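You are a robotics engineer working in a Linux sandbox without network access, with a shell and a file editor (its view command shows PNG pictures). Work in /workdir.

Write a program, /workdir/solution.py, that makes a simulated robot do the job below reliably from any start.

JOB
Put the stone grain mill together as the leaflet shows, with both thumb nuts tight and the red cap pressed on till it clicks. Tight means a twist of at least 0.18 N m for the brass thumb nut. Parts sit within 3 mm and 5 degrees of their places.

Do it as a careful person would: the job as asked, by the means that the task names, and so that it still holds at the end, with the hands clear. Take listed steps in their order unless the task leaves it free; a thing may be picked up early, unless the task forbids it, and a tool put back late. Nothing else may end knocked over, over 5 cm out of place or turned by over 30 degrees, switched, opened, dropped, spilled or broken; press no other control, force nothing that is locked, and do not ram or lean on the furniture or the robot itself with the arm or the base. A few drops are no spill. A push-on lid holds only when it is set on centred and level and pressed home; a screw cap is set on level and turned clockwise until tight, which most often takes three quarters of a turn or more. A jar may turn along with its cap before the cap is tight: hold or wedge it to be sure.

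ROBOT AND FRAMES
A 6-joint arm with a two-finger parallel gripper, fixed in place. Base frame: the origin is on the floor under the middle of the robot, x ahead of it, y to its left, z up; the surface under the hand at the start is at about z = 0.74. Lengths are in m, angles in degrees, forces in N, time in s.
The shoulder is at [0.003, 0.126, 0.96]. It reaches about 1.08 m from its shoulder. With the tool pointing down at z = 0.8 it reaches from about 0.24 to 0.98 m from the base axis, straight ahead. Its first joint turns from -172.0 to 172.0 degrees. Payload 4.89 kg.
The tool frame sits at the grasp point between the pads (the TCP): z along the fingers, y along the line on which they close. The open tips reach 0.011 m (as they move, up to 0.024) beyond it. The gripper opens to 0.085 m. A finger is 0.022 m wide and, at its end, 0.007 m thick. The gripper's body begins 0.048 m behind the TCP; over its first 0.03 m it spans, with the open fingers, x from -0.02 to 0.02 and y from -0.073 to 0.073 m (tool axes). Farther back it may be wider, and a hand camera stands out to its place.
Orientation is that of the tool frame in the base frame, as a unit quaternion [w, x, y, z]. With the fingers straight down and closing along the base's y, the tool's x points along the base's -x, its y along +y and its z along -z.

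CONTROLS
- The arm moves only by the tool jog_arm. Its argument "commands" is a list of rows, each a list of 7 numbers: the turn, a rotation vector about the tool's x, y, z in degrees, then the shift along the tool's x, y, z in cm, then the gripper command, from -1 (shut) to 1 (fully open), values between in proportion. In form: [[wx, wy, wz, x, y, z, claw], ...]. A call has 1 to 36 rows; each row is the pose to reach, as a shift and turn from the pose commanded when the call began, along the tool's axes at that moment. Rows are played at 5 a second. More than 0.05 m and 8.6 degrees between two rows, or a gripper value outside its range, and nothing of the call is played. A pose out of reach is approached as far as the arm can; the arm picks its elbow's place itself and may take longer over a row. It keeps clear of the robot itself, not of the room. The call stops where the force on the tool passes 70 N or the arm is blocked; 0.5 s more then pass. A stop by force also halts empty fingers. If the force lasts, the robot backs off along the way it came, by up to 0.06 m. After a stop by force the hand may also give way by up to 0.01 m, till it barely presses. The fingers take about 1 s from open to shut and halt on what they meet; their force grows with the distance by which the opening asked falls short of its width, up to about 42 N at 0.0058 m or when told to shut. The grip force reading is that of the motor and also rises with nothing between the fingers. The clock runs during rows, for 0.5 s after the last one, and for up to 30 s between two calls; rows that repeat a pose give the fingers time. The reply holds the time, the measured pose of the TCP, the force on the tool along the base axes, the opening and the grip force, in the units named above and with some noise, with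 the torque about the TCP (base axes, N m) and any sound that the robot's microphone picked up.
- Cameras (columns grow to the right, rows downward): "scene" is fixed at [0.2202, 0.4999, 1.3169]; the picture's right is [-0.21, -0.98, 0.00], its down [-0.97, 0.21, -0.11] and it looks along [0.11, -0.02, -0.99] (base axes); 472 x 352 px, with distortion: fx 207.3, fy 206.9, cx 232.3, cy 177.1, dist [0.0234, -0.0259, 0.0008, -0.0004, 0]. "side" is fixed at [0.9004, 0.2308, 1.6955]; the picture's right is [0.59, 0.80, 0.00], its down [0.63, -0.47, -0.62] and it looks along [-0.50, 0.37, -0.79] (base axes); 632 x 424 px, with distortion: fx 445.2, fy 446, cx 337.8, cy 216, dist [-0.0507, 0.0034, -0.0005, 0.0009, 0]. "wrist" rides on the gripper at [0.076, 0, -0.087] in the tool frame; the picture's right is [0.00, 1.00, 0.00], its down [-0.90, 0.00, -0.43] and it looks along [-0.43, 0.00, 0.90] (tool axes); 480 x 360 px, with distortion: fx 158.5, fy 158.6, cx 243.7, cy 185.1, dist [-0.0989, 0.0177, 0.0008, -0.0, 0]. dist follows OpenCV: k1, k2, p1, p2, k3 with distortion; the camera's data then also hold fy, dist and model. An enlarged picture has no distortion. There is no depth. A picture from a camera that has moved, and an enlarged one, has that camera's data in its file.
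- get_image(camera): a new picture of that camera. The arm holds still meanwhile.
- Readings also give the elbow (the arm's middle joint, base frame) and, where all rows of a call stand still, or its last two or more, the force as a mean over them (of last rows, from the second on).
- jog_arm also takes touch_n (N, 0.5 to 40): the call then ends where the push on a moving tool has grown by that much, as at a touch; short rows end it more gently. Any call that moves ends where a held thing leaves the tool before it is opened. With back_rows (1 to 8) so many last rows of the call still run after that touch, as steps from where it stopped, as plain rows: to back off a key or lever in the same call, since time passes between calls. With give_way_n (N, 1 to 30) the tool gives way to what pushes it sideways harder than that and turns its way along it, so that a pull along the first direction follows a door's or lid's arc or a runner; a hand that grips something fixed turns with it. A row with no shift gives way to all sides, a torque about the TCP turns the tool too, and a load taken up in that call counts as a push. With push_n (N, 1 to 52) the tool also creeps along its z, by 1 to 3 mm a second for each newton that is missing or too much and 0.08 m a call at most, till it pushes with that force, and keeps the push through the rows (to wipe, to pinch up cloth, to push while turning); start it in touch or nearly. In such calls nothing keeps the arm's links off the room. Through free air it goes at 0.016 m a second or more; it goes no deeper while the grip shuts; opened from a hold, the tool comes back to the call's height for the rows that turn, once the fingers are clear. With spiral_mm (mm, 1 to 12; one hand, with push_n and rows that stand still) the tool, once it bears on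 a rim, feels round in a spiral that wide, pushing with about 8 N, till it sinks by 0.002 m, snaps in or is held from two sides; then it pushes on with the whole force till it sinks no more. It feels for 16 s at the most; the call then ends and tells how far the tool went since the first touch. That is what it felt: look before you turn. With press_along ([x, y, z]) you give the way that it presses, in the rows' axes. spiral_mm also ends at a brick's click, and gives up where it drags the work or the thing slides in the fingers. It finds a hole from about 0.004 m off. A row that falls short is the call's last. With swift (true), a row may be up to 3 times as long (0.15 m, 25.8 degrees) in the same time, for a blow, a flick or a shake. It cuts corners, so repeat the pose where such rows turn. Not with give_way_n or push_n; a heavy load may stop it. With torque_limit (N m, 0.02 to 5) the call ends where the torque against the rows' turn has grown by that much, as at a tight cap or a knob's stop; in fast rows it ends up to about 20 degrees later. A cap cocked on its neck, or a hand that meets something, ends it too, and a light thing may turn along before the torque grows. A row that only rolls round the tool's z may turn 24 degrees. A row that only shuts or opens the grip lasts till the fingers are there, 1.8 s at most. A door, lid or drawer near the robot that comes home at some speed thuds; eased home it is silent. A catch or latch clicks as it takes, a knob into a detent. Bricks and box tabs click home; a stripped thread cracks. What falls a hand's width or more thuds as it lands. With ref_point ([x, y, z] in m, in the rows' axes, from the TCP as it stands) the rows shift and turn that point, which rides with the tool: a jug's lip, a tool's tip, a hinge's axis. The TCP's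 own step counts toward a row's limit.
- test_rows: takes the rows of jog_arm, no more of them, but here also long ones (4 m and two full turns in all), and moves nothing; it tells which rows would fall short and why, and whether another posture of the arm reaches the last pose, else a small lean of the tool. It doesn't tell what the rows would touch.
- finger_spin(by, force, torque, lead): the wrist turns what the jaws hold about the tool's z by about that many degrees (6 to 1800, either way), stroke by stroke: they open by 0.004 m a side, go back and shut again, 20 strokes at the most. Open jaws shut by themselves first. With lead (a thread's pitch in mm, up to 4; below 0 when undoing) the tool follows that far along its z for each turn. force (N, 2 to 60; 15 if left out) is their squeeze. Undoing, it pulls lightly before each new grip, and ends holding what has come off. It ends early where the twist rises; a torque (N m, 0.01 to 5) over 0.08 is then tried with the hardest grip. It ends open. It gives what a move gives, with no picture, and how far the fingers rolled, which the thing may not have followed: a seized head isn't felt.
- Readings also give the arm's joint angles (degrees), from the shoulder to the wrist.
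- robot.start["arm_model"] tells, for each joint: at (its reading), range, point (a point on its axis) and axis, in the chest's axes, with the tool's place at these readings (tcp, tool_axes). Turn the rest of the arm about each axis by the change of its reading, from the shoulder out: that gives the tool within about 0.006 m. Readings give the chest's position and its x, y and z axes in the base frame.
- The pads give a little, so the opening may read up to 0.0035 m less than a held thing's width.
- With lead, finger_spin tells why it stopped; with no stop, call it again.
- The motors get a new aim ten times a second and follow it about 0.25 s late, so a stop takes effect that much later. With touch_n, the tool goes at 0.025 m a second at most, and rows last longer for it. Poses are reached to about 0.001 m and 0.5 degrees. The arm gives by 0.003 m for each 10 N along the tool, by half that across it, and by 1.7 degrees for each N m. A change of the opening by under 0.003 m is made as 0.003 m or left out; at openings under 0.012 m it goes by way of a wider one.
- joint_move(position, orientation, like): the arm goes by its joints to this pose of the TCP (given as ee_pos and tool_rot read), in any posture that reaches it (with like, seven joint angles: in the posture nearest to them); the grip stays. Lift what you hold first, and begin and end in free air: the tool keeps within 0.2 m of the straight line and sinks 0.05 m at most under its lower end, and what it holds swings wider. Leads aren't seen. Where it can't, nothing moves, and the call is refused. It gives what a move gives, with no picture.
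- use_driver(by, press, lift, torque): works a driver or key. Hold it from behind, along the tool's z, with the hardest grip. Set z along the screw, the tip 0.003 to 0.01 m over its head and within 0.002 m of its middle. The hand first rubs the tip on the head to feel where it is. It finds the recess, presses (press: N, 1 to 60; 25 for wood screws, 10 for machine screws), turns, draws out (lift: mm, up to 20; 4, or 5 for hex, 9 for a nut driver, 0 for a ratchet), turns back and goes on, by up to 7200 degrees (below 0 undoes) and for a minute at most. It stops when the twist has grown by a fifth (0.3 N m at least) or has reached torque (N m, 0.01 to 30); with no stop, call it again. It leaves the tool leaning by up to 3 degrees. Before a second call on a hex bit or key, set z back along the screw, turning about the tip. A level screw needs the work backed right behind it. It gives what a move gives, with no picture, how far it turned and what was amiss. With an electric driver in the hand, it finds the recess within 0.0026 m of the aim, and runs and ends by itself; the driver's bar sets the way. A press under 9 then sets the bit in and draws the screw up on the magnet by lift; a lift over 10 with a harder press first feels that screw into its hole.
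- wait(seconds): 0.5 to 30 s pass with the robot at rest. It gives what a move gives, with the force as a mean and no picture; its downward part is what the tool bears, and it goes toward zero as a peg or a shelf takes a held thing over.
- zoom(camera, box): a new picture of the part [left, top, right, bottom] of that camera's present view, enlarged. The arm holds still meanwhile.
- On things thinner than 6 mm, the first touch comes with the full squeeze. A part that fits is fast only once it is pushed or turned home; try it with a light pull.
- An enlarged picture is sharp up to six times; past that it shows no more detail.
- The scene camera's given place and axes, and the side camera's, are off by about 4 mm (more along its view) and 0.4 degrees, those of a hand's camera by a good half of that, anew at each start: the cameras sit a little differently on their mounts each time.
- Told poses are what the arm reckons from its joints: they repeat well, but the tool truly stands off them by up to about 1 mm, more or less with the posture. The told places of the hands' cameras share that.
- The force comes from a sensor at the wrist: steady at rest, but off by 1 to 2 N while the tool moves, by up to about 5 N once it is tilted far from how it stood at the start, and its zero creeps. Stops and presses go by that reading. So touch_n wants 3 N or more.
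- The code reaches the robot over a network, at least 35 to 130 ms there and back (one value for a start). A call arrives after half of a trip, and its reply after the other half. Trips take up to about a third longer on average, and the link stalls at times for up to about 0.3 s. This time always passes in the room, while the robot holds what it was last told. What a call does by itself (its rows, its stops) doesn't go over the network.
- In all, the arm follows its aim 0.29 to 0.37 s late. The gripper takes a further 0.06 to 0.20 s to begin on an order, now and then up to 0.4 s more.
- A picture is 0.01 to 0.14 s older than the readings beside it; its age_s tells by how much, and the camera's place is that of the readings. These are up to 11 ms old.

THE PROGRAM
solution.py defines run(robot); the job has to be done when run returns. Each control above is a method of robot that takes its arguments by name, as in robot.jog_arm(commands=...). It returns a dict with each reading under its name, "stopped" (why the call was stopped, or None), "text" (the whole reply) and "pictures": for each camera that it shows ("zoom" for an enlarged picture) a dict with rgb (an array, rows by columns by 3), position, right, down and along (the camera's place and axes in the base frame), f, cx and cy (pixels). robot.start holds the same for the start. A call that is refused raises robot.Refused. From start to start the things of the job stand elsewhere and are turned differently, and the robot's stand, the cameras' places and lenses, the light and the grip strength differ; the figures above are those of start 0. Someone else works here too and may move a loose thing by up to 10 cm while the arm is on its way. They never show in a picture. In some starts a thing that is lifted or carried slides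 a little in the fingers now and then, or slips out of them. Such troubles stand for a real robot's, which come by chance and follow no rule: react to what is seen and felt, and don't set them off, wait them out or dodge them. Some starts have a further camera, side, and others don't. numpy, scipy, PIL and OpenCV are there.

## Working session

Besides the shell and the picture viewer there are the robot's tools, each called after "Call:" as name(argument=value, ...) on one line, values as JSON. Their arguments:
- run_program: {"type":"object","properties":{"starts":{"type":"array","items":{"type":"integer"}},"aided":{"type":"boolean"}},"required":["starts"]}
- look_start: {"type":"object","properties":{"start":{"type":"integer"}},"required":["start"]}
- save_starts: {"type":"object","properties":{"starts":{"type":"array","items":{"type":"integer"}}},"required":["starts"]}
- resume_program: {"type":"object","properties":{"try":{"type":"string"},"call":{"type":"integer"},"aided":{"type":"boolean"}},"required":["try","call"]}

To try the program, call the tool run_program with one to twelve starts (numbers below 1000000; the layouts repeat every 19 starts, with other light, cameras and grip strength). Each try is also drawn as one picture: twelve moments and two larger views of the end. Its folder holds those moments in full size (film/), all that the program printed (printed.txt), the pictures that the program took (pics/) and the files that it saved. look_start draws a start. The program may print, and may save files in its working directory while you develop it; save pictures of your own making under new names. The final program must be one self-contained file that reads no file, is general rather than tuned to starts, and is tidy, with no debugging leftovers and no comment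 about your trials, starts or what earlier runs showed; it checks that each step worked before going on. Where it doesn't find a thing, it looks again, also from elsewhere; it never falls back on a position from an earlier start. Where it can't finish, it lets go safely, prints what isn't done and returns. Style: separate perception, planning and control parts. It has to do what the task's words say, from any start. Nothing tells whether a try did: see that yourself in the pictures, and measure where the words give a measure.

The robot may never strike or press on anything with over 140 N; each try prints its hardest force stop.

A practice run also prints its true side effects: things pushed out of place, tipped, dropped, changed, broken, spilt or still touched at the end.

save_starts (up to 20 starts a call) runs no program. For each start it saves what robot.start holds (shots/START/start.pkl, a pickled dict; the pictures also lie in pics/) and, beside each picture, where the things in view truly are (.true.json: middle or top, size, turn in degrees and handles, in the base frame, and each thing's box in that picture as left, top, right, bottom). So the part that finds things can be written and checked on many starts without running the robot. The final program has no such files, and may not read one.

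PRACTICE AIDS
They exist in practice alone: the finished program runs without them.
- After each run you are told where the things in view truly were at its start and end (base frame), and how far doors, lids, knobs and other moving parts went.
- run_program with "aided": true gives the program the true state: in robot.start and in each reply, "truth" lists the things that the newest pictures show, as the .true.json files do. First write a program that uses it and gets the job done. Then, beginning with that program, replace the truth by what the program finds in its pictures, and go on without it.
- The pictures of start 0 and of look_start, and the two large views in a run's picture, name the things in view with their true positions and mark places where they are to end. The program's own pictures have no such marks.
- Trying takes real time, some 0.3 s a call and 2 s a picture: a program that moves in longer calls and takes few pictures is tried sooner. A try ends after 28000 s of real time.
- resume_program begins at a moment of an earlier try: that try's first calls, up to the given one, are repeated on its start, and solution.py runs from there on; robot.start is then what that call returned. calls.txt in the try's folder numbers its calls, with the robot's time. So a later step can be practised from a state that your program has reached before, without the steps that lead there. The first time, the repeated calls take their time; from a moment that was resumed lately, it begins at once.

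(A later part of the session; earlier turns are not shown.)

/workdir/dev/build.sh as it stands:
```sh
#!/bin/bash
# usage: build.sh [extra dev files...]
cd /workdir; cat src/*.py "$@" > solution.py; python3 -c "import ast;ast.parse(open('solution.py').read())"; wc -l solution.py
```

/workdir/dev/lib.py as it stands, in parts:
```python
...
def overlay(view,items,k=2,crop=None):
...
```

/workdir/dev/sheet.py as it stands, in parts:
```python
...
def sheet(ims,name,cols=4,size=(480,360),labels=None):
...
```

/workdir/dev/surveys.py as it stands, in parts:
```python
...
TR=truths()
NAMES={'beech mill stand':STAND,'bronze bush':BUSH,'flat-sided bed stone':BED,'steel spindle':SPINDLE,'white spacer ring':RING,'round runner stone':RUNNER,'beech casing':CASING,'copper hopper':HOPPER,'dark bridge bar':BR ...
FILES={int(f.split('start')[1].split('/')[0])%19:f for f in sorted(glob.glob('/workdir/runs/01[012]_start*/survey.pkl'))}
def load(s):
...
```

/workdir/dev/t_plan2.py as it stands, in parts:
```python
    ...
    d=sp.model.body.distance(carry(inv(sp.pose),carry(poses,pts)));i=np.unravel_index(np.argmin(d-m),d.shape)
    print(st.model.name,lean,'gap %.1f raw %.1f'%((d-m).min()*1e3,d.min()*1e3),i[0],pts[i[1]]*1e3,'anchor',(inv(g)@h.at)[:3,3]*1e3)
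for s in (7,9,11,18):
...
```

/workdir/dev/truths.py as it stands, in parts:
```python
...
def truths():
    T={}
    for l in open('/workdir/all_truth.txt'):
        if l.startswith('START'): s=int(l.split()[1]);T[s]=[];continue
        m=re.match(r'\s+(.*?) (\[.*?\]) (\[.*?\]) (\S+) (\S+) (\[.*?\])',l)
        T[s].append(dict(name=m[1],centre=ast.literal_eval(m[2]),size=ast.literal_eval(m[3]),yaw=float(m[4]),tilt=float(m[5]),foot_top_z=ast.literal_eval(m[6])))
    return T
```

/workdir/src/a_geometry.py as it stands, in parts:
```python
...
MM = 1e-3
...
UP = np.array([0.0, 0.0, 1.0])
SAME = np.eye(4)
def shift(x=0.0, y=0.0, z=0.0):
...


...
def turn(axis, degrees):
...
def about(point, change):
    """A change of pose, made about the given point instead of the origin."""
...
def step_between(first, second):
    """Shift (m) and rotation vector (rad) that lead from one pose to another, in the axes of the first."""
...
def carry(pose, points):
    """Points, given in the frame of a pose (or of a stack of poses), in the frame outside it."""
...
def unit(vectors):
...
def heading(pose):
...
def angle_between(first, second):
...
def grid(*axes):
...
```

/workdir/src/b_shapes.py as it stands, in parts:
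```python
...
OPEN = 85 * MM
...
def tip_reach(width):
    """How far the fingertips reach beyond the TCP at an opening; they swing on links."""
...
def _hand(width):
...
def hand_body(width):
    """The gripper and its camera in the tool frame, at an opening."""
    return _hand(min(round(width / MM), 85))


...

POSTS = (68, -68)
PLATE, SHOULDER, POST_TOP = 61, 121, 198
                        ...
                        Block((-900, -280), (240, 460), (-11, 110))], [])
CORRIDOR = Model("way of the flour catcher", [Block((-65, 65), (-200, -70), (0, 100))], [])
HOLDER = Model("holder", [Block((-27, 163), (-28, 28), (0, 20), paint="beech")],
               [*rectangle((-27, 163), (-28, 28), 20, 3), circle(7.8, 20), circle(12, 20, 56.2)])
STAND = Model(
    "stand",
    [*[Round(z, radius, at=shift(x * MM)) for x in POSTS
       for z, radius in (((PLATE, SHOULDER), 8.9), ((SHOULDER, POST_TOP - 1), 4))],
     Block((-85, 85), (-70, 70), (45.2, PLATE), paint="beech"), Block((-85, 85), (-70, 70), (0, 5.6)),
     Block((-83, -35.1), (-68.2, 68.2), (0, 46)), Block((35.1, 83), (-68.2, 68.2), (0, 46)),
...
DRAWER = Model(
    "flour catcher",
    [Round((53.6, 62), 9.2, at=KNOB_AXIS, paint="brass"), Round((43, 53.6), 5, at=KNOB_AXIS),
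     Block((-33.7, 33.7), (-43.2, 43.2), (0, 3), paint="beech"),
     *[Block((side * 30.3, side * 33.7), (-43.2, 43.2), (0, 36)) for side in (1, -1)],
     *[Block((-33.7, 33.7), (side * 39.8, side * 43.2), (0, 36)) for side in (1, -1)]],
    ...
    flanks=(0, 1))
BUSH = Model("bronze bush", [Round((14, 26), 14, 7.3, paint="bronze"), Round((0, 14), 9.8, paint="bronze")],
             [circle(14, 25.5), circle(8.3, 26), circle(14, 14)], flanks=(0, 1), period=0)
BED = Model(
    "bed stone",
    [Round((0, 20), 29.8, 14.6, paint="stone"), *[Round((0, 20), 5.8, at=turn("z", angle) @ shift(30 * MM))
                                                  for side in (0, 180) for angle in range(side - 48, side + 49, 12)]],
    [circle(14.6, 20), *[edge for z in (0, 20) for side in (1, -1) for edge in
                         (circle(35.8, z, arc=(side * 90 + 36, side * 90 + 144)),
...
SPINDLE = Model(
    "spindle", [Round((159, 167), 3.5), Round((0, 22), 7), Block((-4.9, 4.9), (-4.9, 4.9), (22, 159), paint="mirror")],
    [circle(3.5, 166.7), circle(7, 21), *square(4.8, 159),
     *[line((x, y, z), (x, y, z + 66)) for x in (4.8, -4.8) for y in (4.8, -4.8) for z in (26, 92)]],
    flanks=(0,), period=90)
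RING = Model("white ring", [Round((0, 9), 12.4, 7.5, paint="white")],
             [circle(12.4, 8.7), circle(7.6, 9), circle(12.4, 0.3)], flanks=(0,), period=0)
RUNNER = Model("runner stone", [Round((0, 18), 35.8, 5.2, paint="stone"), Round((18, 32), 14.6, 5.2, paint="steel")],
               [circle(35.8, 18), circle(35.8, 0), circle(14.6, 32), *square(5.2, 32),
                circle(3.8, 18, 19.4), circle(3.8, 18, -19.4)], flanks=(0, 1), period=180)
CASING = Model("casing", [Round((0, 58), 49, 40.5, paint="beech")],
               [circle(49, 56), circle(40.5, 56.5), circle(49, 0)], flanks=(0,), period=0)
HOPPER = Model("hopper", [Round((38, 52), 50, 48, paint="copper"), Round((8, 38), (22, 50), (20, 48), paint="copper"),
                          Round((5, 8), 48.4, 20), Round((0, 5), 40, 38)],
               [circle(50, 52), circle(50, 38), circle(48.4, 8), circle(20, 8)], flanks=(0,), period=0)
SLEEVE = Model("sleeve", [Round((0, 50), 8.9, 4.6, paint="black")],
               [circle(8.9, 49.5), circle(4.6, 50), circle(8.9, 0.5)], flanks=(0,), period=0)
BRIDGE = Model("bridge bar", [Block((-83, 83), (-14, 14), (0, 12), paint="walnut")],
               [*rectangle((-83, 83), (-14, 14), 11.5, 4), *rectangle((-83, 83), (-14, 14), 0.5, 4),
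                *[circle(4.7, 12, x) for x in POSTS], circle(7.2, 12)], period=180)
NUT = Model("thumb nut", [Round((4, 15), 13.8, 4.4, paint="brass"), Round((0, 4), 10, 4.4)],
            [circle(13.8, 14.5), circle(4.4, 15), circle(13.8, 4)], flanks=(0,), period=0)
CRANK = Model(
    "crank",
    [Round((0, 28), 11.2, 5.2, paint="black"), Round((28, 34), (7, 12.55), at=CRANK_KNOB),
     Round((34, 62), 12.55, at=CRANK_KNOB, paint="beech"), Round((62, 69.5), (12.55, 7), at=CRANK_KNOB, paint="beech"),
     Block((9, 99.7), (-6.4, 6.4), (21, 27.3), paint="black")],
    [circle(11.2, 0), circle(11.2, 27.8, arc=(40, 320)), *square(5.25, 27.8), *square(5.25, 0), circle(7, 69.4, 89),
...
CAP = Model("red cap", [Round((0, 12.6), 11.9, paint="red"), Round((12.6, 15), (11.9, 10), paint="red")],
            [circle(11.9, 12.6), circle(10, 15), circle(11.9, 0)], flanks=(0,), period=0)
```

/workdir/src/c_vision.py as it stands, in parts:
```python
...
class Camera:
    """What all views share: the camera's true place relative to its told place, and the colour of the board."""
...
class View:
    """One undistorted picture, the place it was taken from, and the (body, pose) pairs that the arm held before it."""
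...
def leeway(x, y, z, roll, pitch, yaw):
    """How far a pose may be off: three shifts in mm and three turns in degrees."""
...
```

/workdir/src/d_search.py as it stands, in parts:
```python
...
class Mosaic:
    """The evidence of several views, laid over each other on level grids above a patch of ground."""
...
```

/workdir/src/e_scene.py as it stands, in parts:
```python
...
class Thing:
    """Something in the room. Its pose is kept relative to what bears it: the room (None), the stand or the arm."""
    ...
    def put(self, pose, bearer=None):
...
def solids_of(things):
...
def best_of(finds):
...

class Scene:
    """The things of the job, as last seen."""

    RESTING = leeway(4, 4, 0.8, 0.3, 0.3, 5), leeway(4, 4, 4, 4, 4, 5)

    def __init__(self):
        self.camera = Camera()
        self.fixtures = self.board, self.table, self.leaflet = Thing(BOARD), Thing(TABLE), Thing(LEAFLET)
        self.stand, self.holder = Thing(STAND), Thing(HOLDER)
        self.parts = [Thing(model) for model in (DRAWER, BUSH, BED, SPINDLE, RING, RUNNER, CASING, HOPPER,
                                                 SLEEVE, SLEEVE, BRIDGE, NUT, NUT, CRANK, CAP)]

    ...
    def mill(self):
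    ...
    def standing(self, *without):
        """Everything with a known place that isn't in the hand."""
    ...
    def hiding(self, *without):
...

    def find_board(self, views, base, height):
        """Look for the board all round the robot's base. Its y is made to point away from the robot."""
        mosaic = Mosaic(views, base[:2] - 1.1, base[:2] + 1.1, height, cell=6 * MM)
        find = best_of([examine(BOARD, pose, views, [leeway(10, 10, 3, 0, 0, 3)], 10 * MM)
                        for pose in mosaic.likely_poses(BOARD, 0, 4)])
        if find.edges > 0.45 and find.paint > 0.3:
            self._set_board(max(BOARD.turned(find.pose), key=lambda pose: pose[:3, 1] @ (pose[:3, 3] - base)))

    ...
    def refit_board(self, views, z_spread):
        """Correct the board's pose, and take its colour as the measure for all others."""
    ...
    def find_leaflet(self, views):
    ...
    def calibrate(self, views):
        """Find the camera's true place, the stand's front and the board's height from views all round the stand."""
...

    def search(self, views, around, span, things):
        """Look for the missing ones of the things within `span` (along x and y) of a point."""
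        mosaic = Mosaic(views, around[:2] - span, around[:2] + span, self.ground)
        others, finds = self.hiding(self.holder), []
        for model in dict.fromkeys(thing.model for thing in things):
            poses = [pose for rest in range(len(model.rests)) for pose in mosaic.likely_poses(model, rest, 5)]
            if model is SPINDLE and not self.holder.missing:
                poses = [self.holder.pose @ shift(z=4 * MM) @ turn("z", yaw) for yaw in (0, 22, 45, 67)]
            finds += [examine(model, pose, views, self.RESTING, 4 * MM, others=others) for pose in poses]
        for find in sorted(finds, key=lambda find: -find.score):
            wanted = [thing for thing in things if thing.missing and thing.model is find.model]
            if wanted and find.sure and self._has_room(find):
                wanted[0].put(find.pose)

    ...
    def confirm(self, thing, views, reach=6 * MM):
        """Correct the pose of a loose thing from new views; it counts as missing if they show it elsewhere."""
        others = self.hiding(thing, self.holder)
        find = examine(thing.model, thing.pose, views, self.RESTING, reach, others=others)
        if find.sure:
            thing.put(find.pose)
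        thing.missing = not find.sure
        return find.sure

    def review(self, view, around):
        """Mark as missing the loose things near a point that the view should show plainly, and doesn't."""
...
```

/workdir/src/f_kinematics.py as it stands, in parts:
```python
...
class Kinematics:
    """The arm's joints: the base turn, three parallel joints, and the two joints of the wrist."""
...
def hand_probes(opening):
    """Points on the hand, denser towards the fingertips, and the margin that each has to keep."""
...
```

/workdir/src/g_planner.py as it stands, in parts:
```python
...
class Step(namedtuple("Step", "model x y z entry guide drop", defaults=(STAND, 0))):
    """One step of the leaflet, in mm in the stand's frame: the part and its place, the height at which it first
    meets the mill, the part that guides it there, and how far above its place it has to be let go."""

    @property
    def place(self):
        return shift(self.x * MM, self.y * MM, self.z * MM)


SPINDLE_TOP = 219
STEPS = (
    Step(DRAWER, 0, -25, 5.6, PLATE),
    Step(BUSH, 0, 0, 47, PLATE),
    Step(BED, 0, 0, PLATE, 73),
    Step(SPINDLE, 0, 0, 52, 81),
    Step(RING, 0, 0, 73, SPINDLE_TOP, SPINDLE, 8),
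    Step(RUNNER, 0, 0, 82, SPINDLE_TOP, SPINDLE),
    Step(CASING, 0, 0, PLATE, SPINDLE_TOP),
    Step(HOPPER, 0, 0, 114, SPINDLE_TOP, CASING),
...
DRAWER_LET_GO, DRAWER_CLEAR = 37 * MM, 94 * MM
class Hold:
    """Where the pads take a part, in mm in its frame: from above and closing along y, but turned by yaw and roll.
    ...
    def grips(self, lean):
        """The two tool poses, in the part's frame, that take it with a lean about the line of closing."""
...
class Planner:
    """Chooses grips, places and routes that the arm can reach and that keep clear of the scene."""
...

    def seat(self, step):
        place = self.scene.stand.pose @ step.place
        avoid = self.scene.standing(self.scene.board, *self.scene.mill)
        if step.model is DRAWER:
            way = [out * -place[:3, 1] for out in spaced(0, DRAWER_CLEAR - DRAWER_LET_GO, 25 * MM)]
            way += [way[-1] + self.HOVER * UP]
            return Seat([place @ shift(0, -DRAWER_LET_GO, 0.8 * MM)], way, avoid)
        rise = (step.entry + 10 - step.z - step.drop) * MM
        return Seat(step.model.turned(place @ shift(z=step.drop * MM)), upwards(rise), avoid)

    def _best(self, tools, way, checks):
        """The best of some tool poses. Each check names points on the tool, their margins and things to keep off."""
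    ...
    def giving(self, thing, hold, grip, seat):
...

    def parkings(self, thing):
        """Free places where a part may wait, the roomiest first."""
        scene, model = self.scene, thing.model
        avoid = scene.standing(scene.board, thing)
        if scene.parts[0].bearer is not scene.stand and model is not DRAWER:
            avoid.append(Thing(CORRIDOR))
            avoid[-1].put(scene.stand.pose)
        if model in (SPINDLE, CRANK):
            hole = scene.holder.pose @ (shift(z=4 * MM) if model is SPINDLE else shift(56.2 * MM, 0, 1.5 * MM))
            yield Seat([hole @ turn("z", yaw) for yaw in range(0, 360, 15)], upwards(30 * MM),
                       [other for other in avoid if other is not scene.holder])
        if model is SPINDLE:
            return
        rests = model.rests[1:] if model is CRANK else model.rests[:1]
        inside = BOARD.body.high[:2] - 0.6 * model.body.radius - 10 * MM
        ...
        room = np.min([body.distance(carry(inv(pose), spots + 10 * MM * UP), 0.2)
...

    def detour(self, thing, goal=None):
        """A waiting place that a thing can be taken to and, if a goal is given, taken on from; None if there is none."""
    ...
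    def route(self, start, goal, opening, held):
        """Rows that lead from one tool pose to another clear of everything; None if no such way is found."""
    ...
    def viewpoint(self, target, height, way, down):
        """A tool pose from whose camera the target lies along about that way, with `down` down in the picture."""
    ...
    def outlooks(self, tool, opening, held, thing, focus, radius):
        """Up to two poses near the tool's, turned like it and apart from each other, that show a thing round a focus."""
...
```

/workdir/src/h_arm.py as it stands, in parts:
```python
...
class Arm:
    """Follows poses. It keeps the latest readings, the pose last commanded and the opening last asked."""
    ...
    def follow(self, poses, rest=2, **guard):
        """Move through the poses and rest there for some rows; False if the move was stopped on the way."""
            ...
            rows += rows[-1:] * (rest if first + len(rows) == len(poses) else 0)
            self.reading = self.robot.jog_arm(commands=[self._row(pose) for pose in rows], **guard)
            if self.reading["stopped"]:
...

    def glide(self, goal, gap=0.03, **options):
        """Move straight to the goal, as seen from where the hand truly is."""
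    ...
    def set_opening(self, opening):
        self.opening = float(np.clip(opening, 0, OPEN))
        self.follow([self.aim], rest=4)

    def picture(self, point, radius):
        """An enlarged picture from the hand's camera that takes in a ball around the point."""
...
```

```bash
cd /workdir
cat > src/i_worker.py <<'EOF'
# ======================================================================================
# Control: looking, picking up and setting down
# ======================================================================================

class Setback(Exception):
    """Something didn't work, though it may on another try."""


class Worker:
    """The arm at work in the scene."""

    def __init__(self, robot):
        self.arm, self.scene, self.kinematics = Arm(robot), Scene(), Kinematics(robot.start)
        self.planner = Planner(self.kinematics, self.scene)
        self.held = self.hold = None

    def travel(self, goal):
        rows = self.planner.route(self.arm.pose, goal, self.arm.opening, self.held)
        if rows is None:
            raise Setback("no clear way for the arm")
        self.arm.aim = self.arm.pose
        if not self.arm.follow(rows):
            raise Setback(f"the arm was stopped: {self.arm.reading['stopped']}")

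    def look(self, point, radius, at_held=False):
        blockers = [(hand_body(self.arm.width), self.arm.pose)]
        blockers += solids_of([self.held]) if self.held and not at_held else []
        return View(self.arm.picture(point, radius), self.scene.camera, blockers)

    def look_from_above(self, spots, height, radius):
        """Views of (target, way of looking, direction that is down in the picture) spots, as far as they can be had."""
        views = []
        for target, way, down in spots:
            pose = self.planner.viewpoint(target, height, way, down)
            if pose is not None and self.planner.route(self.arm.pose, pose, self.arm.opening, self.held):
                self.travel(pose)
                views.append(self.look(target, radius))
        return views

    def look_around(self, target, yaws, height, radius):
        outwards = unit((target - self.kinematics.root) * [1, 1, 0])
        downs = [carry(turn("z", yaw), outwards) for yaw in yaws]
        return self.look_from_above([(target, unit(-UP - 0.35 * np.cos(2.8 * index + 1) * down), down)
                                     for index, down in enumerate(downs)], height, radius)

    def sweep_board(self, offset=0.0):
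        board = self.scene.board.pose
        rows = [([-0.3, -0.1, 0.1, 0.3], -0.05, 0.4, 0.21), ([0.27, 0, -0.27], 0.13, 0.45, 0.28)]
        return [view for places, y, height, radius in rows for view in self.look_from_above(
            [(carry(board, np.array([x + offset, y - offset, 0])), -UP, board[:3, 1]) for x in places], height, radius)]

    def survey(self):
        """Find the board, calibrate the camera on the stand, and find everything else."""
        scene, base, wide = self.scene, self.kinematics.root * [1, 1, 0], []
        outwards = unit((self.arm.pose[:3, 3] - base) * [1, 1, 0])
        self.arm.glide(shift(z=0.06) @ self.arm.pose)
        for yaws in ((35, 0, -35), (-70, -15, 15, 70), (105, -105)):
            if scene.board.missing:
                ways = [carry(turn("z", yaw), outwards) for yaw in yaws]
                wide += self.look_from_above([(base + 0.62 * way + scene.ground * UP, -UP, way) for way in ways], 0.55, 1)
                scene.find_board(wide, base)
        if scene.board.missing:
            raise Setback("the board with the parts isn't found")
        views = self.sweep_board()
        scene.refit_board(views, 5)
        scene.search(views, [scene.stand])
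        if not scene.stand.missing:
            scene.calibrate(self.look_around(scene.stand.middle - 0.02 * UP, (-130, -65, 0, 65, 130), 0.3, 0.115))
        if scene.stand.missing:
            raise Setback("the stand isn't found")
        scene.refit_board(views, 0)
        scene.find_leaflet(views + wide)
        scene.search(views, [scene.holder])
        scene.search(views, scene.missing)

    def find_missing(self):
        """Look for whatever is missing: near its last place, then all over the board, then once more from elsewhere."""
        scene = self.scene
        for thing in scene.missing:
            if thing.missing and thing.local is not None:
                last = thing.middle * [1, 1, 0] + scene.ground * UP
                scene.search(self.look_around(last, (-60, 0, 60), 0.38, 0.22), scene.missing, last)
        for offset in (0.04, -0.04):
            if scene.missing:
                scene.search(self.sweep_board(offset), scene.missing)

    def pick(self, thing, seat):
        """Take a thing so that it can go to the seat, after a close look at it and at what stands round it."""
        scene, arm, planner = self.scene, self.arm, self.planner
        arm.set_opening(OPEN)
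        transfer = planner.transfer(thing, seat)
        focus, radius = carry(thing.pose, transfer.hold.at[:3, 3]), thing.model.body.radius + 15 * MM
        views = []
        for pose in planner.outlooks(shift(z=planner.HOVER) @ transfer.tool, OPEN, None, thing, focus, 2 * radius):
            self.travel(pose)
            views.append(self.look(thing.middle, radius))
        scene.review(self.look(thing.middle, 1), thing.middle)
        if not views or not scene.confirm(thing, views) or scene.missing:
            raise Setback("things aren't where they were")
        transfer = planner.transfer(thing, seat)
        if transfer is None or transfer.blockers:
            raise Setback(f"no room to take the {thing.model.name}")
        arm.set_opening(transfer.hold.wide)
        self.travel(shift(z=planner.HOVER) @ transfer.tool)
        arm.glide(transfer.tool, touch_n=4)
        if norm(step_between(arm.pose, transfer.tool)[:3]) > 2.5 * MM:
            raise Setback(f"the fingers met something on their way to the {thing.model.name}")
        arm.set_opening(0)
        arm.opening_held = arm.width
        if not -4.5 * MM < arm.width - transfer.hold.width < 2 * MM:
            arm.set_opening(transfer.hold.wide)
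            raise Setback(f"the fingers missed the {thing.model.name}")
        self.held, self.hold = thing, transfer.hold
        thing.put(transfer.hold.centred(thing.pose, arm.pose), arm)
        if not arm.glide(shift(z=planner.HOVER) @ arm.pose, gap=15 * MM):
            raise Setback(f"the {thing.model.name} didn't come up")

    def measure_held(self):
        """See how the held part sits in the fingers."""
        thing = self.held
        view = self.look(thing.middle, thing.model.body.radius + 10 * MM, at_held=True)
        pivot = inv(thing.local) @ shift(z=tip_reach(self.hold.width) - 5 * MM)
        spreads = leeway(0.7, 0.7, 0.4, 0.5, 0.7, 0.7), leeway(4, 1, 4, 2, 8, 3)
        find = examine(thing.model, thing.pose, [view], spreads, 3 * MM, pivot)
        if find.edges < 0.45:
            raise Setback(f"the {thing.model.name} isn't seen in the fingers")
        thing.put(find.pose, self.arm)

    def let_go(self, bearer=None):
        """Open the fingers a little and lift the hand clear."""
        thing, self.held = self.held, None
        thing.put(thing.pose, bearer)
        self.arm.set_opening(self.hold.loose)

    def rise(self, height):
        self.arm.glide(shift(z=height) @ self.arm.pose, gap=15 * MM)

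    def tool_for(self, seat):
        """The tool pose that brings the held part, as it now sits, into the seat."""
        reach = self.planner.giving(self.held, self.hold, inv(self.held.local), seat)
        if reach.tool is None or reach.blockers:
            raise Setback(f"the {self.held.model.name} can't be brought to its place")
        return reach.tool

    def set_down(self, seat):
        """Put the held part down in a waiting place."""
        self.travel(shift(*seat.way[-1]) @ self.tool_for(seat))
        self.measure_held()
        tool = self.tool_for(seat)
        self.travel(shift(*seat.way[-1]) @ tool)
        self.arm.glide(shift(z=-4 * MM) @ tool, touch_n=3)
        self.let_go()
        self.rise(self.planner.HOVER)
EOF
cat > src/j_job.py <<'EOF'
# ======================================================================================
# Control: the job
# ======================================================================================

class Assembler(Worker):
    """Fits the parts to the mill."""

    def guide_of(self, step):
        return next(thing for thing in self.scene.mill if thing.model is step.guide)

    def line_up(self, step):
        """Look at the mill and at the held part from close by; the part's pose once it is in its place."""
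        scene, planner, held = self.scene, self.planner, self.held
        seat, guide = planner.seat(step), self.guide_of(step)
        mouth = shift(*seat.way[-1]) @ self.tool_for(seat)
        focus, radius = carry(scene.stand.pose, step.focus), step.radius
        wide, close = [], []
        for pose in planner.outlooks(mouth, self.arm.width, held, guide, focus, radius):
            self.travel(pose)
            wide = wide or [self.look(scene.stand.middle, 0.13)]
            close.append(self.look(focus, radius))
        if not scene.confirm_mill(wide, close, guide):
            raise Setback("the mill isn't where it was")
        self.measure_held()
        return planner.seat(step, guide)

    def align(self, tool):
        """Come to a tool pose as exactly as the arm can."""
        self.travel(shift(z=2 * MM) @ tool)
        for lift in (0, 1.5 * MM, 0):
            self.arm.glide(shift(z=lift) @ tool)
            if norm((self.arm.pose - tool)[:2, 3]) < 0.3 * MM:
                break

    def lower(self, step):
        """Lower the held part into its place till it bears; how far above the place it has stopped."""
        seat = self.line_up(step)
        tool = self.tool_for(seat)
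        self.align(shift(*seat.way[-1] - 6 * MM * UP) @ tool)
        self.arm.glide(shift(z=0 if step.drop else -3 * MM) @ tool, gap=5 * MM, touch_n=6)
        return (self.arm.pose - tool)[2, 3]

    def fit_part(self, step):
        if self.lower(step) > 2 * MM:
            raise Setback(f"the {step.model.name} doesn't go on")
        self.leave(step)

    def leave(self, step):
        thing = self.held
        self.let_go(self.scene.stand)
        thing.put(shift(z=-step.drop * MM) @ thing.pose, self.scene.stand)
        self.rise(max((step.entry - step.z) * MM, 0.04))

    def fit_drawer(self, step):
        arm, thing = self.arm, self.held
        seat = self.line_up(step)
        tool = self.tool_for(seat)
        self.travel(shift(*seat.way[-1]) @ tool)
        self.align(shift(*seat.way[-2]) @ tool)
        arm.glide(tool, gap=5 * MM, touch_n=4)
        if norm((arm.pose - tool)[:3, 3]) > 3 * MM:
            raise Setback("the flour catcher doesn't go in")
        self.let_go(self.scene.stand)
        self.rise(self.planner.HOVER)
        arm.set_opening(0)
        push = self.planner.pushing(step)
        back = -self.scene.stand.pose[:3, 1]
        self.travel(shift(*(DRAWER_LET_GO + 6 * MM) * back + 40 * MM * UP) @ push)
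        arm.glide(shift(*(DRAWER_LET_GO + 6 * MM) * back) @ push, touch_n=4)
        arm.glide(shift(*-2 * MM * back) @ push, gap=4 * MM, touch_n=4)
        thing.put(self.scene.stand.pose @ step.place, self.scene.stand)
        arm.glide(shift(*6 * MM * back) @ arm.pose)
        self.rise(self.planner.HOVER)

    def fit_nut(self, step):
        gap = self.lower(step)
        for _ in range(4):
            self.arm.spin(by=1800, lead=1.25, torque=0.25)
            if (self.held.pose[2, 3] - self.scene.stand.pose[2, 3]) < (step.z + 1) * MM:
                break
        self.leave(step)

    def fit_cap(self, step):
        self.lower(step)
        self.arm.glide(shift(z=-0.02) @ self.arm.pose, gap=2 * MM, touch_n=25)
        self.arm.glide(shift(z=0.001) @ self.arm.pose)
        self.leave(step)

    def fetch(self, step):
        """Pick up a part for the step, first moving what is in its way, or the part itself, to a waiting place."""
        planner = self.planner
        for _ in range(8):
            seat = planner.seat(step)
            things = [thing for thing in self.scene.loose if thing.model is step.model and not thing.missing]
            if not things:
                raise Setback(f"the {step.model.name} isn't found")
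            options = [(planner.transfer(thing, seat), thing) for thing in things]
            transfer, thing = min(options, key=lambda option: option[0].cost if option[0] else np.inf)
            if transfer and not transfer.blockers:
                return self.pick(thing, seat)
            thing = transfer.blockers[0] if transfer else thing
            waiting = planner.detour(thing, None if transfer else seat)
            if waiting is None:
                break
            self.pick(thing, waiting)
            self.set_down(waiting)
        raise Setback(f"no way is found to bring the {step.model.name} to its place")

    def do(self, step):
        self.fetch(step)
        {DRAWER: self.fit_drawer, NUT: self.fit_nut, CAP: self.fit_cap}.get(step.model, self.fit_part)(step)


def run(robot):
    assembler = Assembler(robot)
    assembler.survey()
    assembler.find_missing()
    for step in STEPS:
        assembler.do(step)
EOF
python3 - <<'EOF'
p='src/g_planner.py';s=open(p).read()
s=s.replace('''        return shift(self.x * MM, self.y * MM, self.z * MM)
''','''        return shift(self.x * MM, self.y * MM, self.z * MM)

    @property
    def focus(self):
        """The middle of what has to be seen to line the part up."""
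        heights = {DRAWER: 40, BUSH: PLATE, BED: PLATE, SPINDLE: 73, CASING: PLATE, HOPPER: 119, BRIDGE: POST_TOP}
        return np.array([self.x, -70 if self.model is DRAWER else 0, heights.get(self.model, self.entry - 10)]) * MM

    @property
    def radius(self):
        return {DRAWER: 60, BUSH: 40, BED: 60, CASING: 70, HOPPER: 65, BRIDGE: 85}.get(self.model, 25) * MM
''')
s=s.replace('''    Step(SPINDLE, 0, 0, 52, 81),''','''    Step(SPINDLE, 0, 0, 52, 81, BUSH),''')
s=s.replace('''    def seat(self, step):
        place = self.scene.stand.pose @ step.place
''','''    def seat(self, step, guide=None):
        """The seat for a step; if a guide other than the stand is given, right on the axis of its top."""
        place = self.scene.stand.pose @ step.place
        if guide and guide.model is not STAND:
            top = carry(guide.pose, guide.model.height * UP)
            place = shift(*top[:2], place[2, 3]) @ turn("z", heading(place))
            if guide.model is SPINDLE:
                place = place @ turn("z", (heading(guide.pose) - heading(place) + 45) % 90 - 45)
''')
s=s.replace('''    def parkings(self, thing):''','''    def pushing(self, step):
        """The tool pose in which the shut fingertips rest against the knob of the flour catcher when it is home."""
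        knob = self.scene.stand.pose @ step.place @ shift(0, -62 * MM, 18.5 * MM)
        hold = Hold(0, -7.5, 0, 0, 5)
        tools = [knob @ grip for lean in (0, 16, -16) for grip in hold.grips(lean)]
        hold = Hold(0, -11, 0, 0, 5, yaw=90)
        tools = [knob @ grip for grip in hold.grips(0)]
        way = [out * -knob[:3, 1] + up * UP for out, up in ((0, 0), (DRAWER_LET_GO + 6 * MM, 0), (6 * MM, self.HOVER))]
        return self._best(tools, way, [(*hand_probes(0), self.scene.standing(self.scene.parts[0]))]).tool

    def parkings(self, thing):''')
s=s.replace('''    @property
    def leans(self):''','''    def centred(self, pose, tool):
        """The pose that a part takes as the fingers close on it, when it had the given one."""
        off = carry(inv(tool), carry(pose, self.at[:3, 3]))[1]
        return shift(*-off * tool[:3, 1]) @ pose

    @property
    def leans(self):''')
open(p,'w').write(s)

p='src/e_scene.py';s=open(p).read()
s=s.replace('''        self.stand, self.holder = Thing(STAND), Thing(HOLDER)
''','''        self.board.local = shift(z=TABLE_HEIGHT + 11 * MM)
        self.stand, self.holder = Thing(STAND), Thing(HOLDER)
''')
s=s.replace('def find_board(self, views, base, height):','def find_board(self, views, base):').replace('base[:2] + 1.1, height, cell','base[:2] + 1.1, self.ground, cell')
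s=s.replace('''    def search(self, views, around, span, things):
        """Look for the missing ones of the things within `span` (along x and y) of a point."""
        mosaic = Mosaic(views, around[:2] - span, around[:2] + span, self.ground)
''','''    def search(self, views, things, near=None):
        """Look for missing things near a point, or all over the board."""
        corners = carry(self.board.pose, grid([-0.48, 0.48], [-0.22, 0.26], [0])) if near is None else [near - 0.2, near + 0.2]
        mosaic = Mosaic(views, np.min(corners, axis=0)[:2], np.max(corners, axis=0)[:2], self.ground)
''')
s=s.replace('''        find = examine(thing.model, thing.pose, views, self.RESTING, reach, others=others)
''','''        find = examine(thing.model, thing.pose, views, self.RESTING, reach, others=others)
        find = best_of([find, *[examine(thing.model, find.pose @ about(thing.model.body.middle, turn("z", yaw)), views,
                                        self.RESTING, others=others) for yaw in LOOKALIKES.get(thing.model, ())]])
''')
s=s.replace('''class Scene:''','''# Turns by which a part may be mistaken from afar.
LOOKALIKES = {SPINDLE: (22, 45, 67), RUNNER: range(15, 180, 15)}


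class Scene:''')
s+='''
    def confirm_mill(self, wide, close, guide):
        """Correct the stand's pose from wide views, then the pose of the guiding part from close ones."""
        stand = self.stand
        find = examine(STAND, stand.pose, wide + close, [leeway(3, 3, 1, 0.05, 0.05, 2)], others=self.hiding(stand))
        if not find.edges > 0.55:
            find = examine(STAND, stand.pose, wide, [leeway(6, 6, 1, 0.05, 0.05, 4)], 12 * MM, others=self.hiding(stand))
        stand.missing = not find.edges > 0.5
        if stand.missing:
            return False
        stand.put(find.pose)
        if guide is not stand:
            spread = leeway(0.3, 0.3, 0.7, 1, 1, 4) if guide.model is SPINDLE else leeway(0.7, 0.7, 0.5, 0.1, 0.1, 0)
            find = examine(guide.model, guide.pose, close, [spread], 4 * MM, SAME, self.hiding(guide))
            if find.edges > 0.4:
                guide.put(find.pose, stand)
        return True
'''
open(p,'w').write(s)
p='src/b_shapes.py';s=open(p).read()
s=s.replace('POSTS = (68, -68)','TABLE_HEIGHT = 0.74\nPOSTS = (68, -68)')
open(p,'w').write(s)
p='src/h_arm.py';s=open(p).read()
s=s.replace('''        self.opening = float(np.clip(opening, 0, OPEN))
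        self.follow([self.aim], rest=4)
''','''        if opening != self.opening:
            self.opening = opening
            self.follow([self.aim], rest=4)

    def spin(self, **turning):
        self.reading = self.robot.finger_spin(**turning)
        self.aim, self.opening = self.pose, self.width
        return self.reading["text"]
''')
open(p,'w').write(s)
p='src/i_worker.py';s=open(p).read()
s=s.replace('        arm.opening_held = arm.width\n','')
s=s.replace("self.planner.route(self.arm.pose, goal, self.arm.opening, self.held)","self.planner.route(self.arm.pose, goal, self.arm.width, self.held)").replace("self.planner.route(self.arm.pose, pose, self.arm.opening, self.held)","self.planner.route(self.arm.pose, pose, self.arm.width, self.held)")
open(p,'w').write(s)
p='src/b_shapes.py';s=open(p).read()
s=s.replace("return _hand(min(round(width / MM), 85))","return _hand(int(np.clip(round(width / MM), 0, 85)))")
open(p,'w').write(s)
EOF
cat > dev/log.py <<'EOF'


# ---------------------------------------------------------------- dev logging
import pickle, time, traceback, re
np.set_printoptions(precision=2, suppress=True, linewidth=200)
W=None; TRUTH={}; NPIC=[0]; OV=[]
TN={'beech mill stand':STAND,'bronze bush':BUSH,'flat-sided bed stone':BED,'steel spindle':SPINDLE,'white spacer ring':RING,'round runner stone':RUNNER,'beech casing':CASING,'copper hopper':HOPPER,'dark bridge bar':BRIDGE,'black crank':CRANK,'flour catcher':DRAWER,'black sleeve':SLEEVE,'brass thumb nut':NUT,'red spindle cap':CAP}
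def fmt(P): return f"{P[:3,3]*1e3} yaw {heading(P):.1f} tilt {angle_between(P[:3,2],UP):.1f}"
def stepf(a,b): return step_between(a,b)*[1e3,1e3,1e3,57.3,57.3,57.3]
class Spy:
    def __init__(s,r): s.r=r; s.start=r.start; s.Refused=r.Refused; s.n=0
    def __getattr__(s,k):
        f=getattr(s.r,k)
        def g(**a):
            o=f(**a); s.n+=1
            if k=='zoom': NPIC[0]=s.n; TRUTH['last']=o.get('truth',[])
            extra={x:y for x,y in a.items() if x!='commands'}
            snd=re.findall(r'[^\n]*(?:sound|click|thud|crack)[^\n]*',o['text'])
            if k not in('zoom',) and (extra or o.get('stopped') or snd):
                print(f"    #{s.n} {k} {extra} stop={o.get('stopped')} F={np.array(o.get('mean force',o['ft_force']))} T={np.array(o['ft_torque'])} w={o['grip_width']*1e3:.1f} {snd or ''}")
                if k=='finger_spin' or 'spiral_mm' in a: print('      ',o['text'].split('ee_pos')[0].replace('\n',' | ')[:400])
            return o
        return g
_examine=examine
QUIET=[0]
def examine(model,pose,views,spreads,*a,**k):
    f=_examine(model,pose,views,spreads,*a,**k)
    if not QUIET[0]:
        print(f"    see {model.name} #{NPIC[0]} e{f.edges:.2f} p{f.paint:.2f} s{f.shown:.2f} d{stepf(pose@shift(*model.body.middle),f.pose@shift(*model.body.middle))}")
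        OV.append((NPIC[0],model.name,f.pose,pose,[v.n for v in views]))
    return f
VIEWS={}
def wrap(cls,name,quiet=False,after=None,say=True):
    f=getattr(cls,name)
    def g(self,*a,**k):
        if say: print(f"{name} {[getattr(getattr(x,'model',None),'name','') for x in a if hasattr(x,'model')]} #{W.arm.robot.n} t={W.arm.reading['t']:.0f}")
        QUIET[0]+=quiet
        try: r=f(self,*a,**k)
        except Setback as e:
            if not getattr(e,'said',0): e.said=1; print('!!! SETBACK',e,f'#{W.arm.robot.n}')
            raise
        finally: QUIET[0]-=quiet
        if after: after(self,r,*a)
        return r
    setattr(cls,name,g)
def a_look(w,v,*a):
    v.n=NPIC[0]; VIEWS[v.n]=(v.told,v.lens,v.rgb.astype('u1'),w.arm.pose,w.arm.width)
def a_survey(w,r): print('  cam',stepf(SAME,w.scene.camera.correction),'stand',fmt(w.scene.stand.pose),'missing',[t.model.name for t in w.scene.missing])
def a_pick(w,r,t,s): print('  held',t.model.name,'w %.1f'%(w.arm.width*1e3),'lean %.0f'%np.degrees(np.arcsin(w.arm.pose[2,0])),'F',w.arm.force)
def a_lower(w,r,st): print('  LOWER',st.model.name,'gap %.1f'%(r*1e3),'in stand',fmt(inv(w.scene.stand.pose)@w.held.pose),'F',w.arm.force)
def a_align(w,r,tool): print('  align err',(w.arm.pose-tool)[:3,3]*1e3,stepf(tool,w.arm.pose)[3:])
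def a_do(w,r,st):
    if 'truth' in w.arm.robot.start:
        w.look(w.scene.stand.middle,1); T=TRUTH['last']; S=[t for t in T if 'stand' in t['name']]
        for t in T if S else []:
            d=carry(inv(shift(*S[0]['centre'][:2],S[0]['foot_top_z'][0])@turn('z',S[0]['yaw'])),np.array(t['centre']))*1e3
            if TN.get(t['name']) in (st.model,SPINDLE) and norm(d[:2])<100: print('  TRUE',t['name'],d.round(1),'foot',round((t['foot_top_z'][0]-S[0]['foot_top_z'][0])*1e3),'yaw',t['yaw']-S[0]['yaw'],'tilt',t['tilt'],'| stand',S[0]['centre'],S[0]['yaw'])
def a_review(sc,r,*a):
    if sc.missing: print('  review missing',[t.model.name for t in sc.missing])
wrap(Worker,'look',after=a_look,say=False); wrap(Worker,'survey',True,a_survey); wrap(Worker,'find_missing',True,a_survey)
wrap(Worker,'pick',after=a_pick); wrap(Worker,'set_down'); wrap(Scene,'review',True,a_review,False)
wrap(Assembler,'lower',after=a_lower,say=False); wrap(Assembler,'align',after=a_align,say=False); wrap(Assembler,'do',after=a_do)
_init=Worker.__init__
def init(self,robot):
    global W
    W=self; _init(self,robot)
Worker.__init__=init
_run=run
def run(robot):
    t0=time.time()
    try: _run(Spy(robot))
    except Exception: traceback.print_exc(limit=-4,file=__import__('sys').stdout)
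    print('END real %.0f s, sim %.0f s, calls %d'%(time.time()-t0,W.arm.reading['t'],W.arm.robot.n))
    pickle.dump(dict(views={n:(a,b,cv2.imencode('.jpg',c,[1,97])[1],d,e) for n,(a,b,c,d,e) in VIEWS.items()},ov=OV,cam=(W.scene.camera.correction,W.scene.camera.board_colour)),open('dbg.pkl','wb'))
EOF
dev/build.sh dev/log.py
```

```text
1793 solution.py
```

Call:
run_program(starts=[3], aided=true)

```text
start 3: the program ran to its end; ended at 118 s after 47 calls; force stops 0; side effects: gm drawer is still touched; picture: runs/013_start3/film.png
truly, at the start (base frame, m): beech mill stand middle [0.311, 0.711, 0.851], turned -10.0 degrees; bronze bush middle [0.445, 0.63, 0.765], turned -144.0 degrees; flat-sided bed stone middle [-0.025, 0.655, 0.762], turned 0.0 degrees; steel spindle middle [-0.008, 0.77, 0.84], turned 0.0 degrees; white spacer ring middle [-0.029, 0.551, 0.756], turned -55.0 degrees; round runner stone middle [0.09, 0.655, 0.768], turned 0.0 degrees; beech casing middle [0.495, 0.768, 0.781], turned -9.0 degrees; copper hopper middle [0.665, 0.745, 0.778], turned 0.0 degrees; dark bridge bar middle [0.59, 0.635, 0.758], turned 0.0 degrees; black crank middle [0.094, 0.77, 0.789], turned 0.0 degrees; flour catcher middle [0.308, 0.522, 0.77], turned -21.0 degrees; black sleeve middle [0.399, 0.58, 0.777], turned -177.0 degrees; black sleeve middle [0.485, 0.675, 0.777], turned -89.0 degrees; brass thumb nut middle [0.611, 0.581, 0.759], turned 21.0 degrees; brass thumb nut middle [0.514, 0.589, 0.759], turned -146.0 degrees; red spindle cap middle [0.421, 0.498, 0.759], turned -34.0 degrees
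truly, at the end (base frame, m): beech mill stand middle [0.311, 0.711, 0.851], turned -10.0 degrees; bronze bush middle [0.445, 0.63, 0.765], turned -144.0 degrees; flat-sided bed stone middle [-0.025, 0.655, 0.762], turned 0.0 degrees; steel spindle middle [-0.008, 0.77, 0.84], turned 0.0 degrees; white spacer ring middle [-0.029, 0.551, 0.756], turned -55.0 degrees; round runner stone middle [0.09, 0.655, 0.768], turned 0.0 degrees; beech casing middle [0.495, 0.768, 0.781], turned -9.0 degrees; copper hopper middle [0.665, 0.745, 0.778], turned 0.0 degrees; dark bridge bar middle [0.59, 0.635, 0.758], turned 0.0 degrees; black crank middle [0.094, 0.77, 0.789], turned 0.0 degrees; flour catcher middle [0.288, 0.64, 0.867], turned -10.0 degrees; black sleeve middle [0.399, 0.58, 0.777], turned -177.0 degrees; black sleeve middle [0.485, 0.675, 0.777], turned -89.0 degrees; brass thumb nut middle [0.611, 0.581, 0.759], turned 21.0 degrees; brass thumb nut middle [0.514, 0.589, 0.759], turned -146.0 degrees; red spindle cap middle [0.421, 0.498, 0.759], turned -34.0 degrees
survey [] #0 t=0
  cam [ 1.48  0.32  5.26 -0.25  0.29 -0.24] stand [311.16 709.54 751.9 ] yaw -10.1 tilt 0.1 missing []
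find_missing [] #32 t=73
  cam [ 1.48  0.32  5.26 -0.25  0.29 -0.24] stand [311.16 709.54 751.9 ] yaw -10.1 tilt 0.1 missing []
do ['flour catcher'] #32 t=73
pick ['flour catcher'] #32 t=73
    see flour catcher #37 e0.64 p0.58 s0.83 d[-0.37 -0.28 -0.4  -0.13 -0.35 -0.03]
    #40 jog_arm {'touch_n': 4} stop=None F=[-0.2   0.25  0.1 ] T=[-0.03 -0.04  0.01] w=80.4 
  held flour catcher w 68.0 lean -8 F [-0.43 -0.22 -0.82]
    see stand #47 e0.41 p0.48 s0.40 d[-0.53  0.34  0.68  0.04  0.02  0.18]
    see stand #47 e0.25 p0.36 s0.39 d[-0.12  1.35  0.33  0.01  0.   -0.76]
!!! SETBACK the mill isn't where it was #47
Traceback (most recent call last):
  File "solution.py", line 1757, in g
    try: r=f(self,*a,**k)
           ~^^^^^^^^^^^^^
  File "solution.py", line 1711, in do
    {DRAWER: self.fit_drawer, NUT: self.fit_nut, CAP: self.fit_cap}.get(step.model, self.fit_part)(step)
    ~~~~~~~~~~~~~~~~~~~~~~~~~~~~~~~~~~~~~~~~~~~~~~~~~~~~~~~~~~~~~~~~~~~~~~~~~~~~~~~~~~~~~~~~~~~~~~^^^^^^
  File "solution.py", line 1656, in fit_drawer
    seat = self.line_up(step)
  File "solution.py", line 1623, in line_up
    raise Setback("the mill isn't where it was")
<run_path>.Setback: the mill isn't where it was
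END real 68 s, sim 118 s, calls 47
```

```bash
cd /workdir && cat > dev/dbg.py <<'EOF'
exec(open('/workdir/dev/lib.py').read())
MODELS={m.name:m for m in list(globals().values()) if isinstance(m,Model)}
def loadrun(r):
    D=pickle.load(open(glob.glob(f'/workdir/runs/{r}*/dbg.pkl')[0],'rb'));cam=Camera();cam.correction,cam.board_colour=D['cam'];V={}
    for n,(told,lens,jpg,T,w) in D['views'].items():
        V[n]=View(dict(position=told[:3,3],right=told[:3,0],down=told[:3,1],along=told[:3,2],f=lens[0,0],fy=lens[1,1],cx=lens[0,2],cy=lens[1,2],rgb=cv2.imdecode(jpg,1)),cam,[(hand_body(w),T)]);V[n].tool=T
    return D,V
if __name__=='__main__' and len(sys.argv)>2 and 'dbg' in sys.argv[0]:
    D,V=loadrun(sys.argv[1]);ns=[n for a in sys.argv[2:] for n in (range(int(a.split('-')[0]),int(a.split('-')[-1])+1)) if n in V]
    ims=[overlay(V[n],list({name:(MODELS[name],P) for _,name,P,P0,vs in D['ov'] if n in vs}.values())) for n in ns]
    c=3 if len(ns)<=9 else 4
    sheet(ims,'/workdir/m1.png',cols=min(c,len(ns)),size=(1800//c,1350//c),labels=ns)
EOF
python3 dev/dbg.py 013 33-50; cat runs/013_start3/calls.txt | tail -16 | cut -c1-200
```

```text
32 72.7 s zoom
33 100.4 s jog_arm
34 100.5 s zoom
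35 102.4 s jog_arm
36 102.5 s zoom
37 102.6 s zoom
38 104.9 s jog_arm
39 106.5 s jog_arm
40 109.6 s jog_arm
41 111.7 s jog_arm
42 113.7 s jog_arm
43 115.7 s jog_arm
44 115.8 s zoom
45 115.9 s zoom
46 118.2 s jog_arm
47 118.3 s zoom
```

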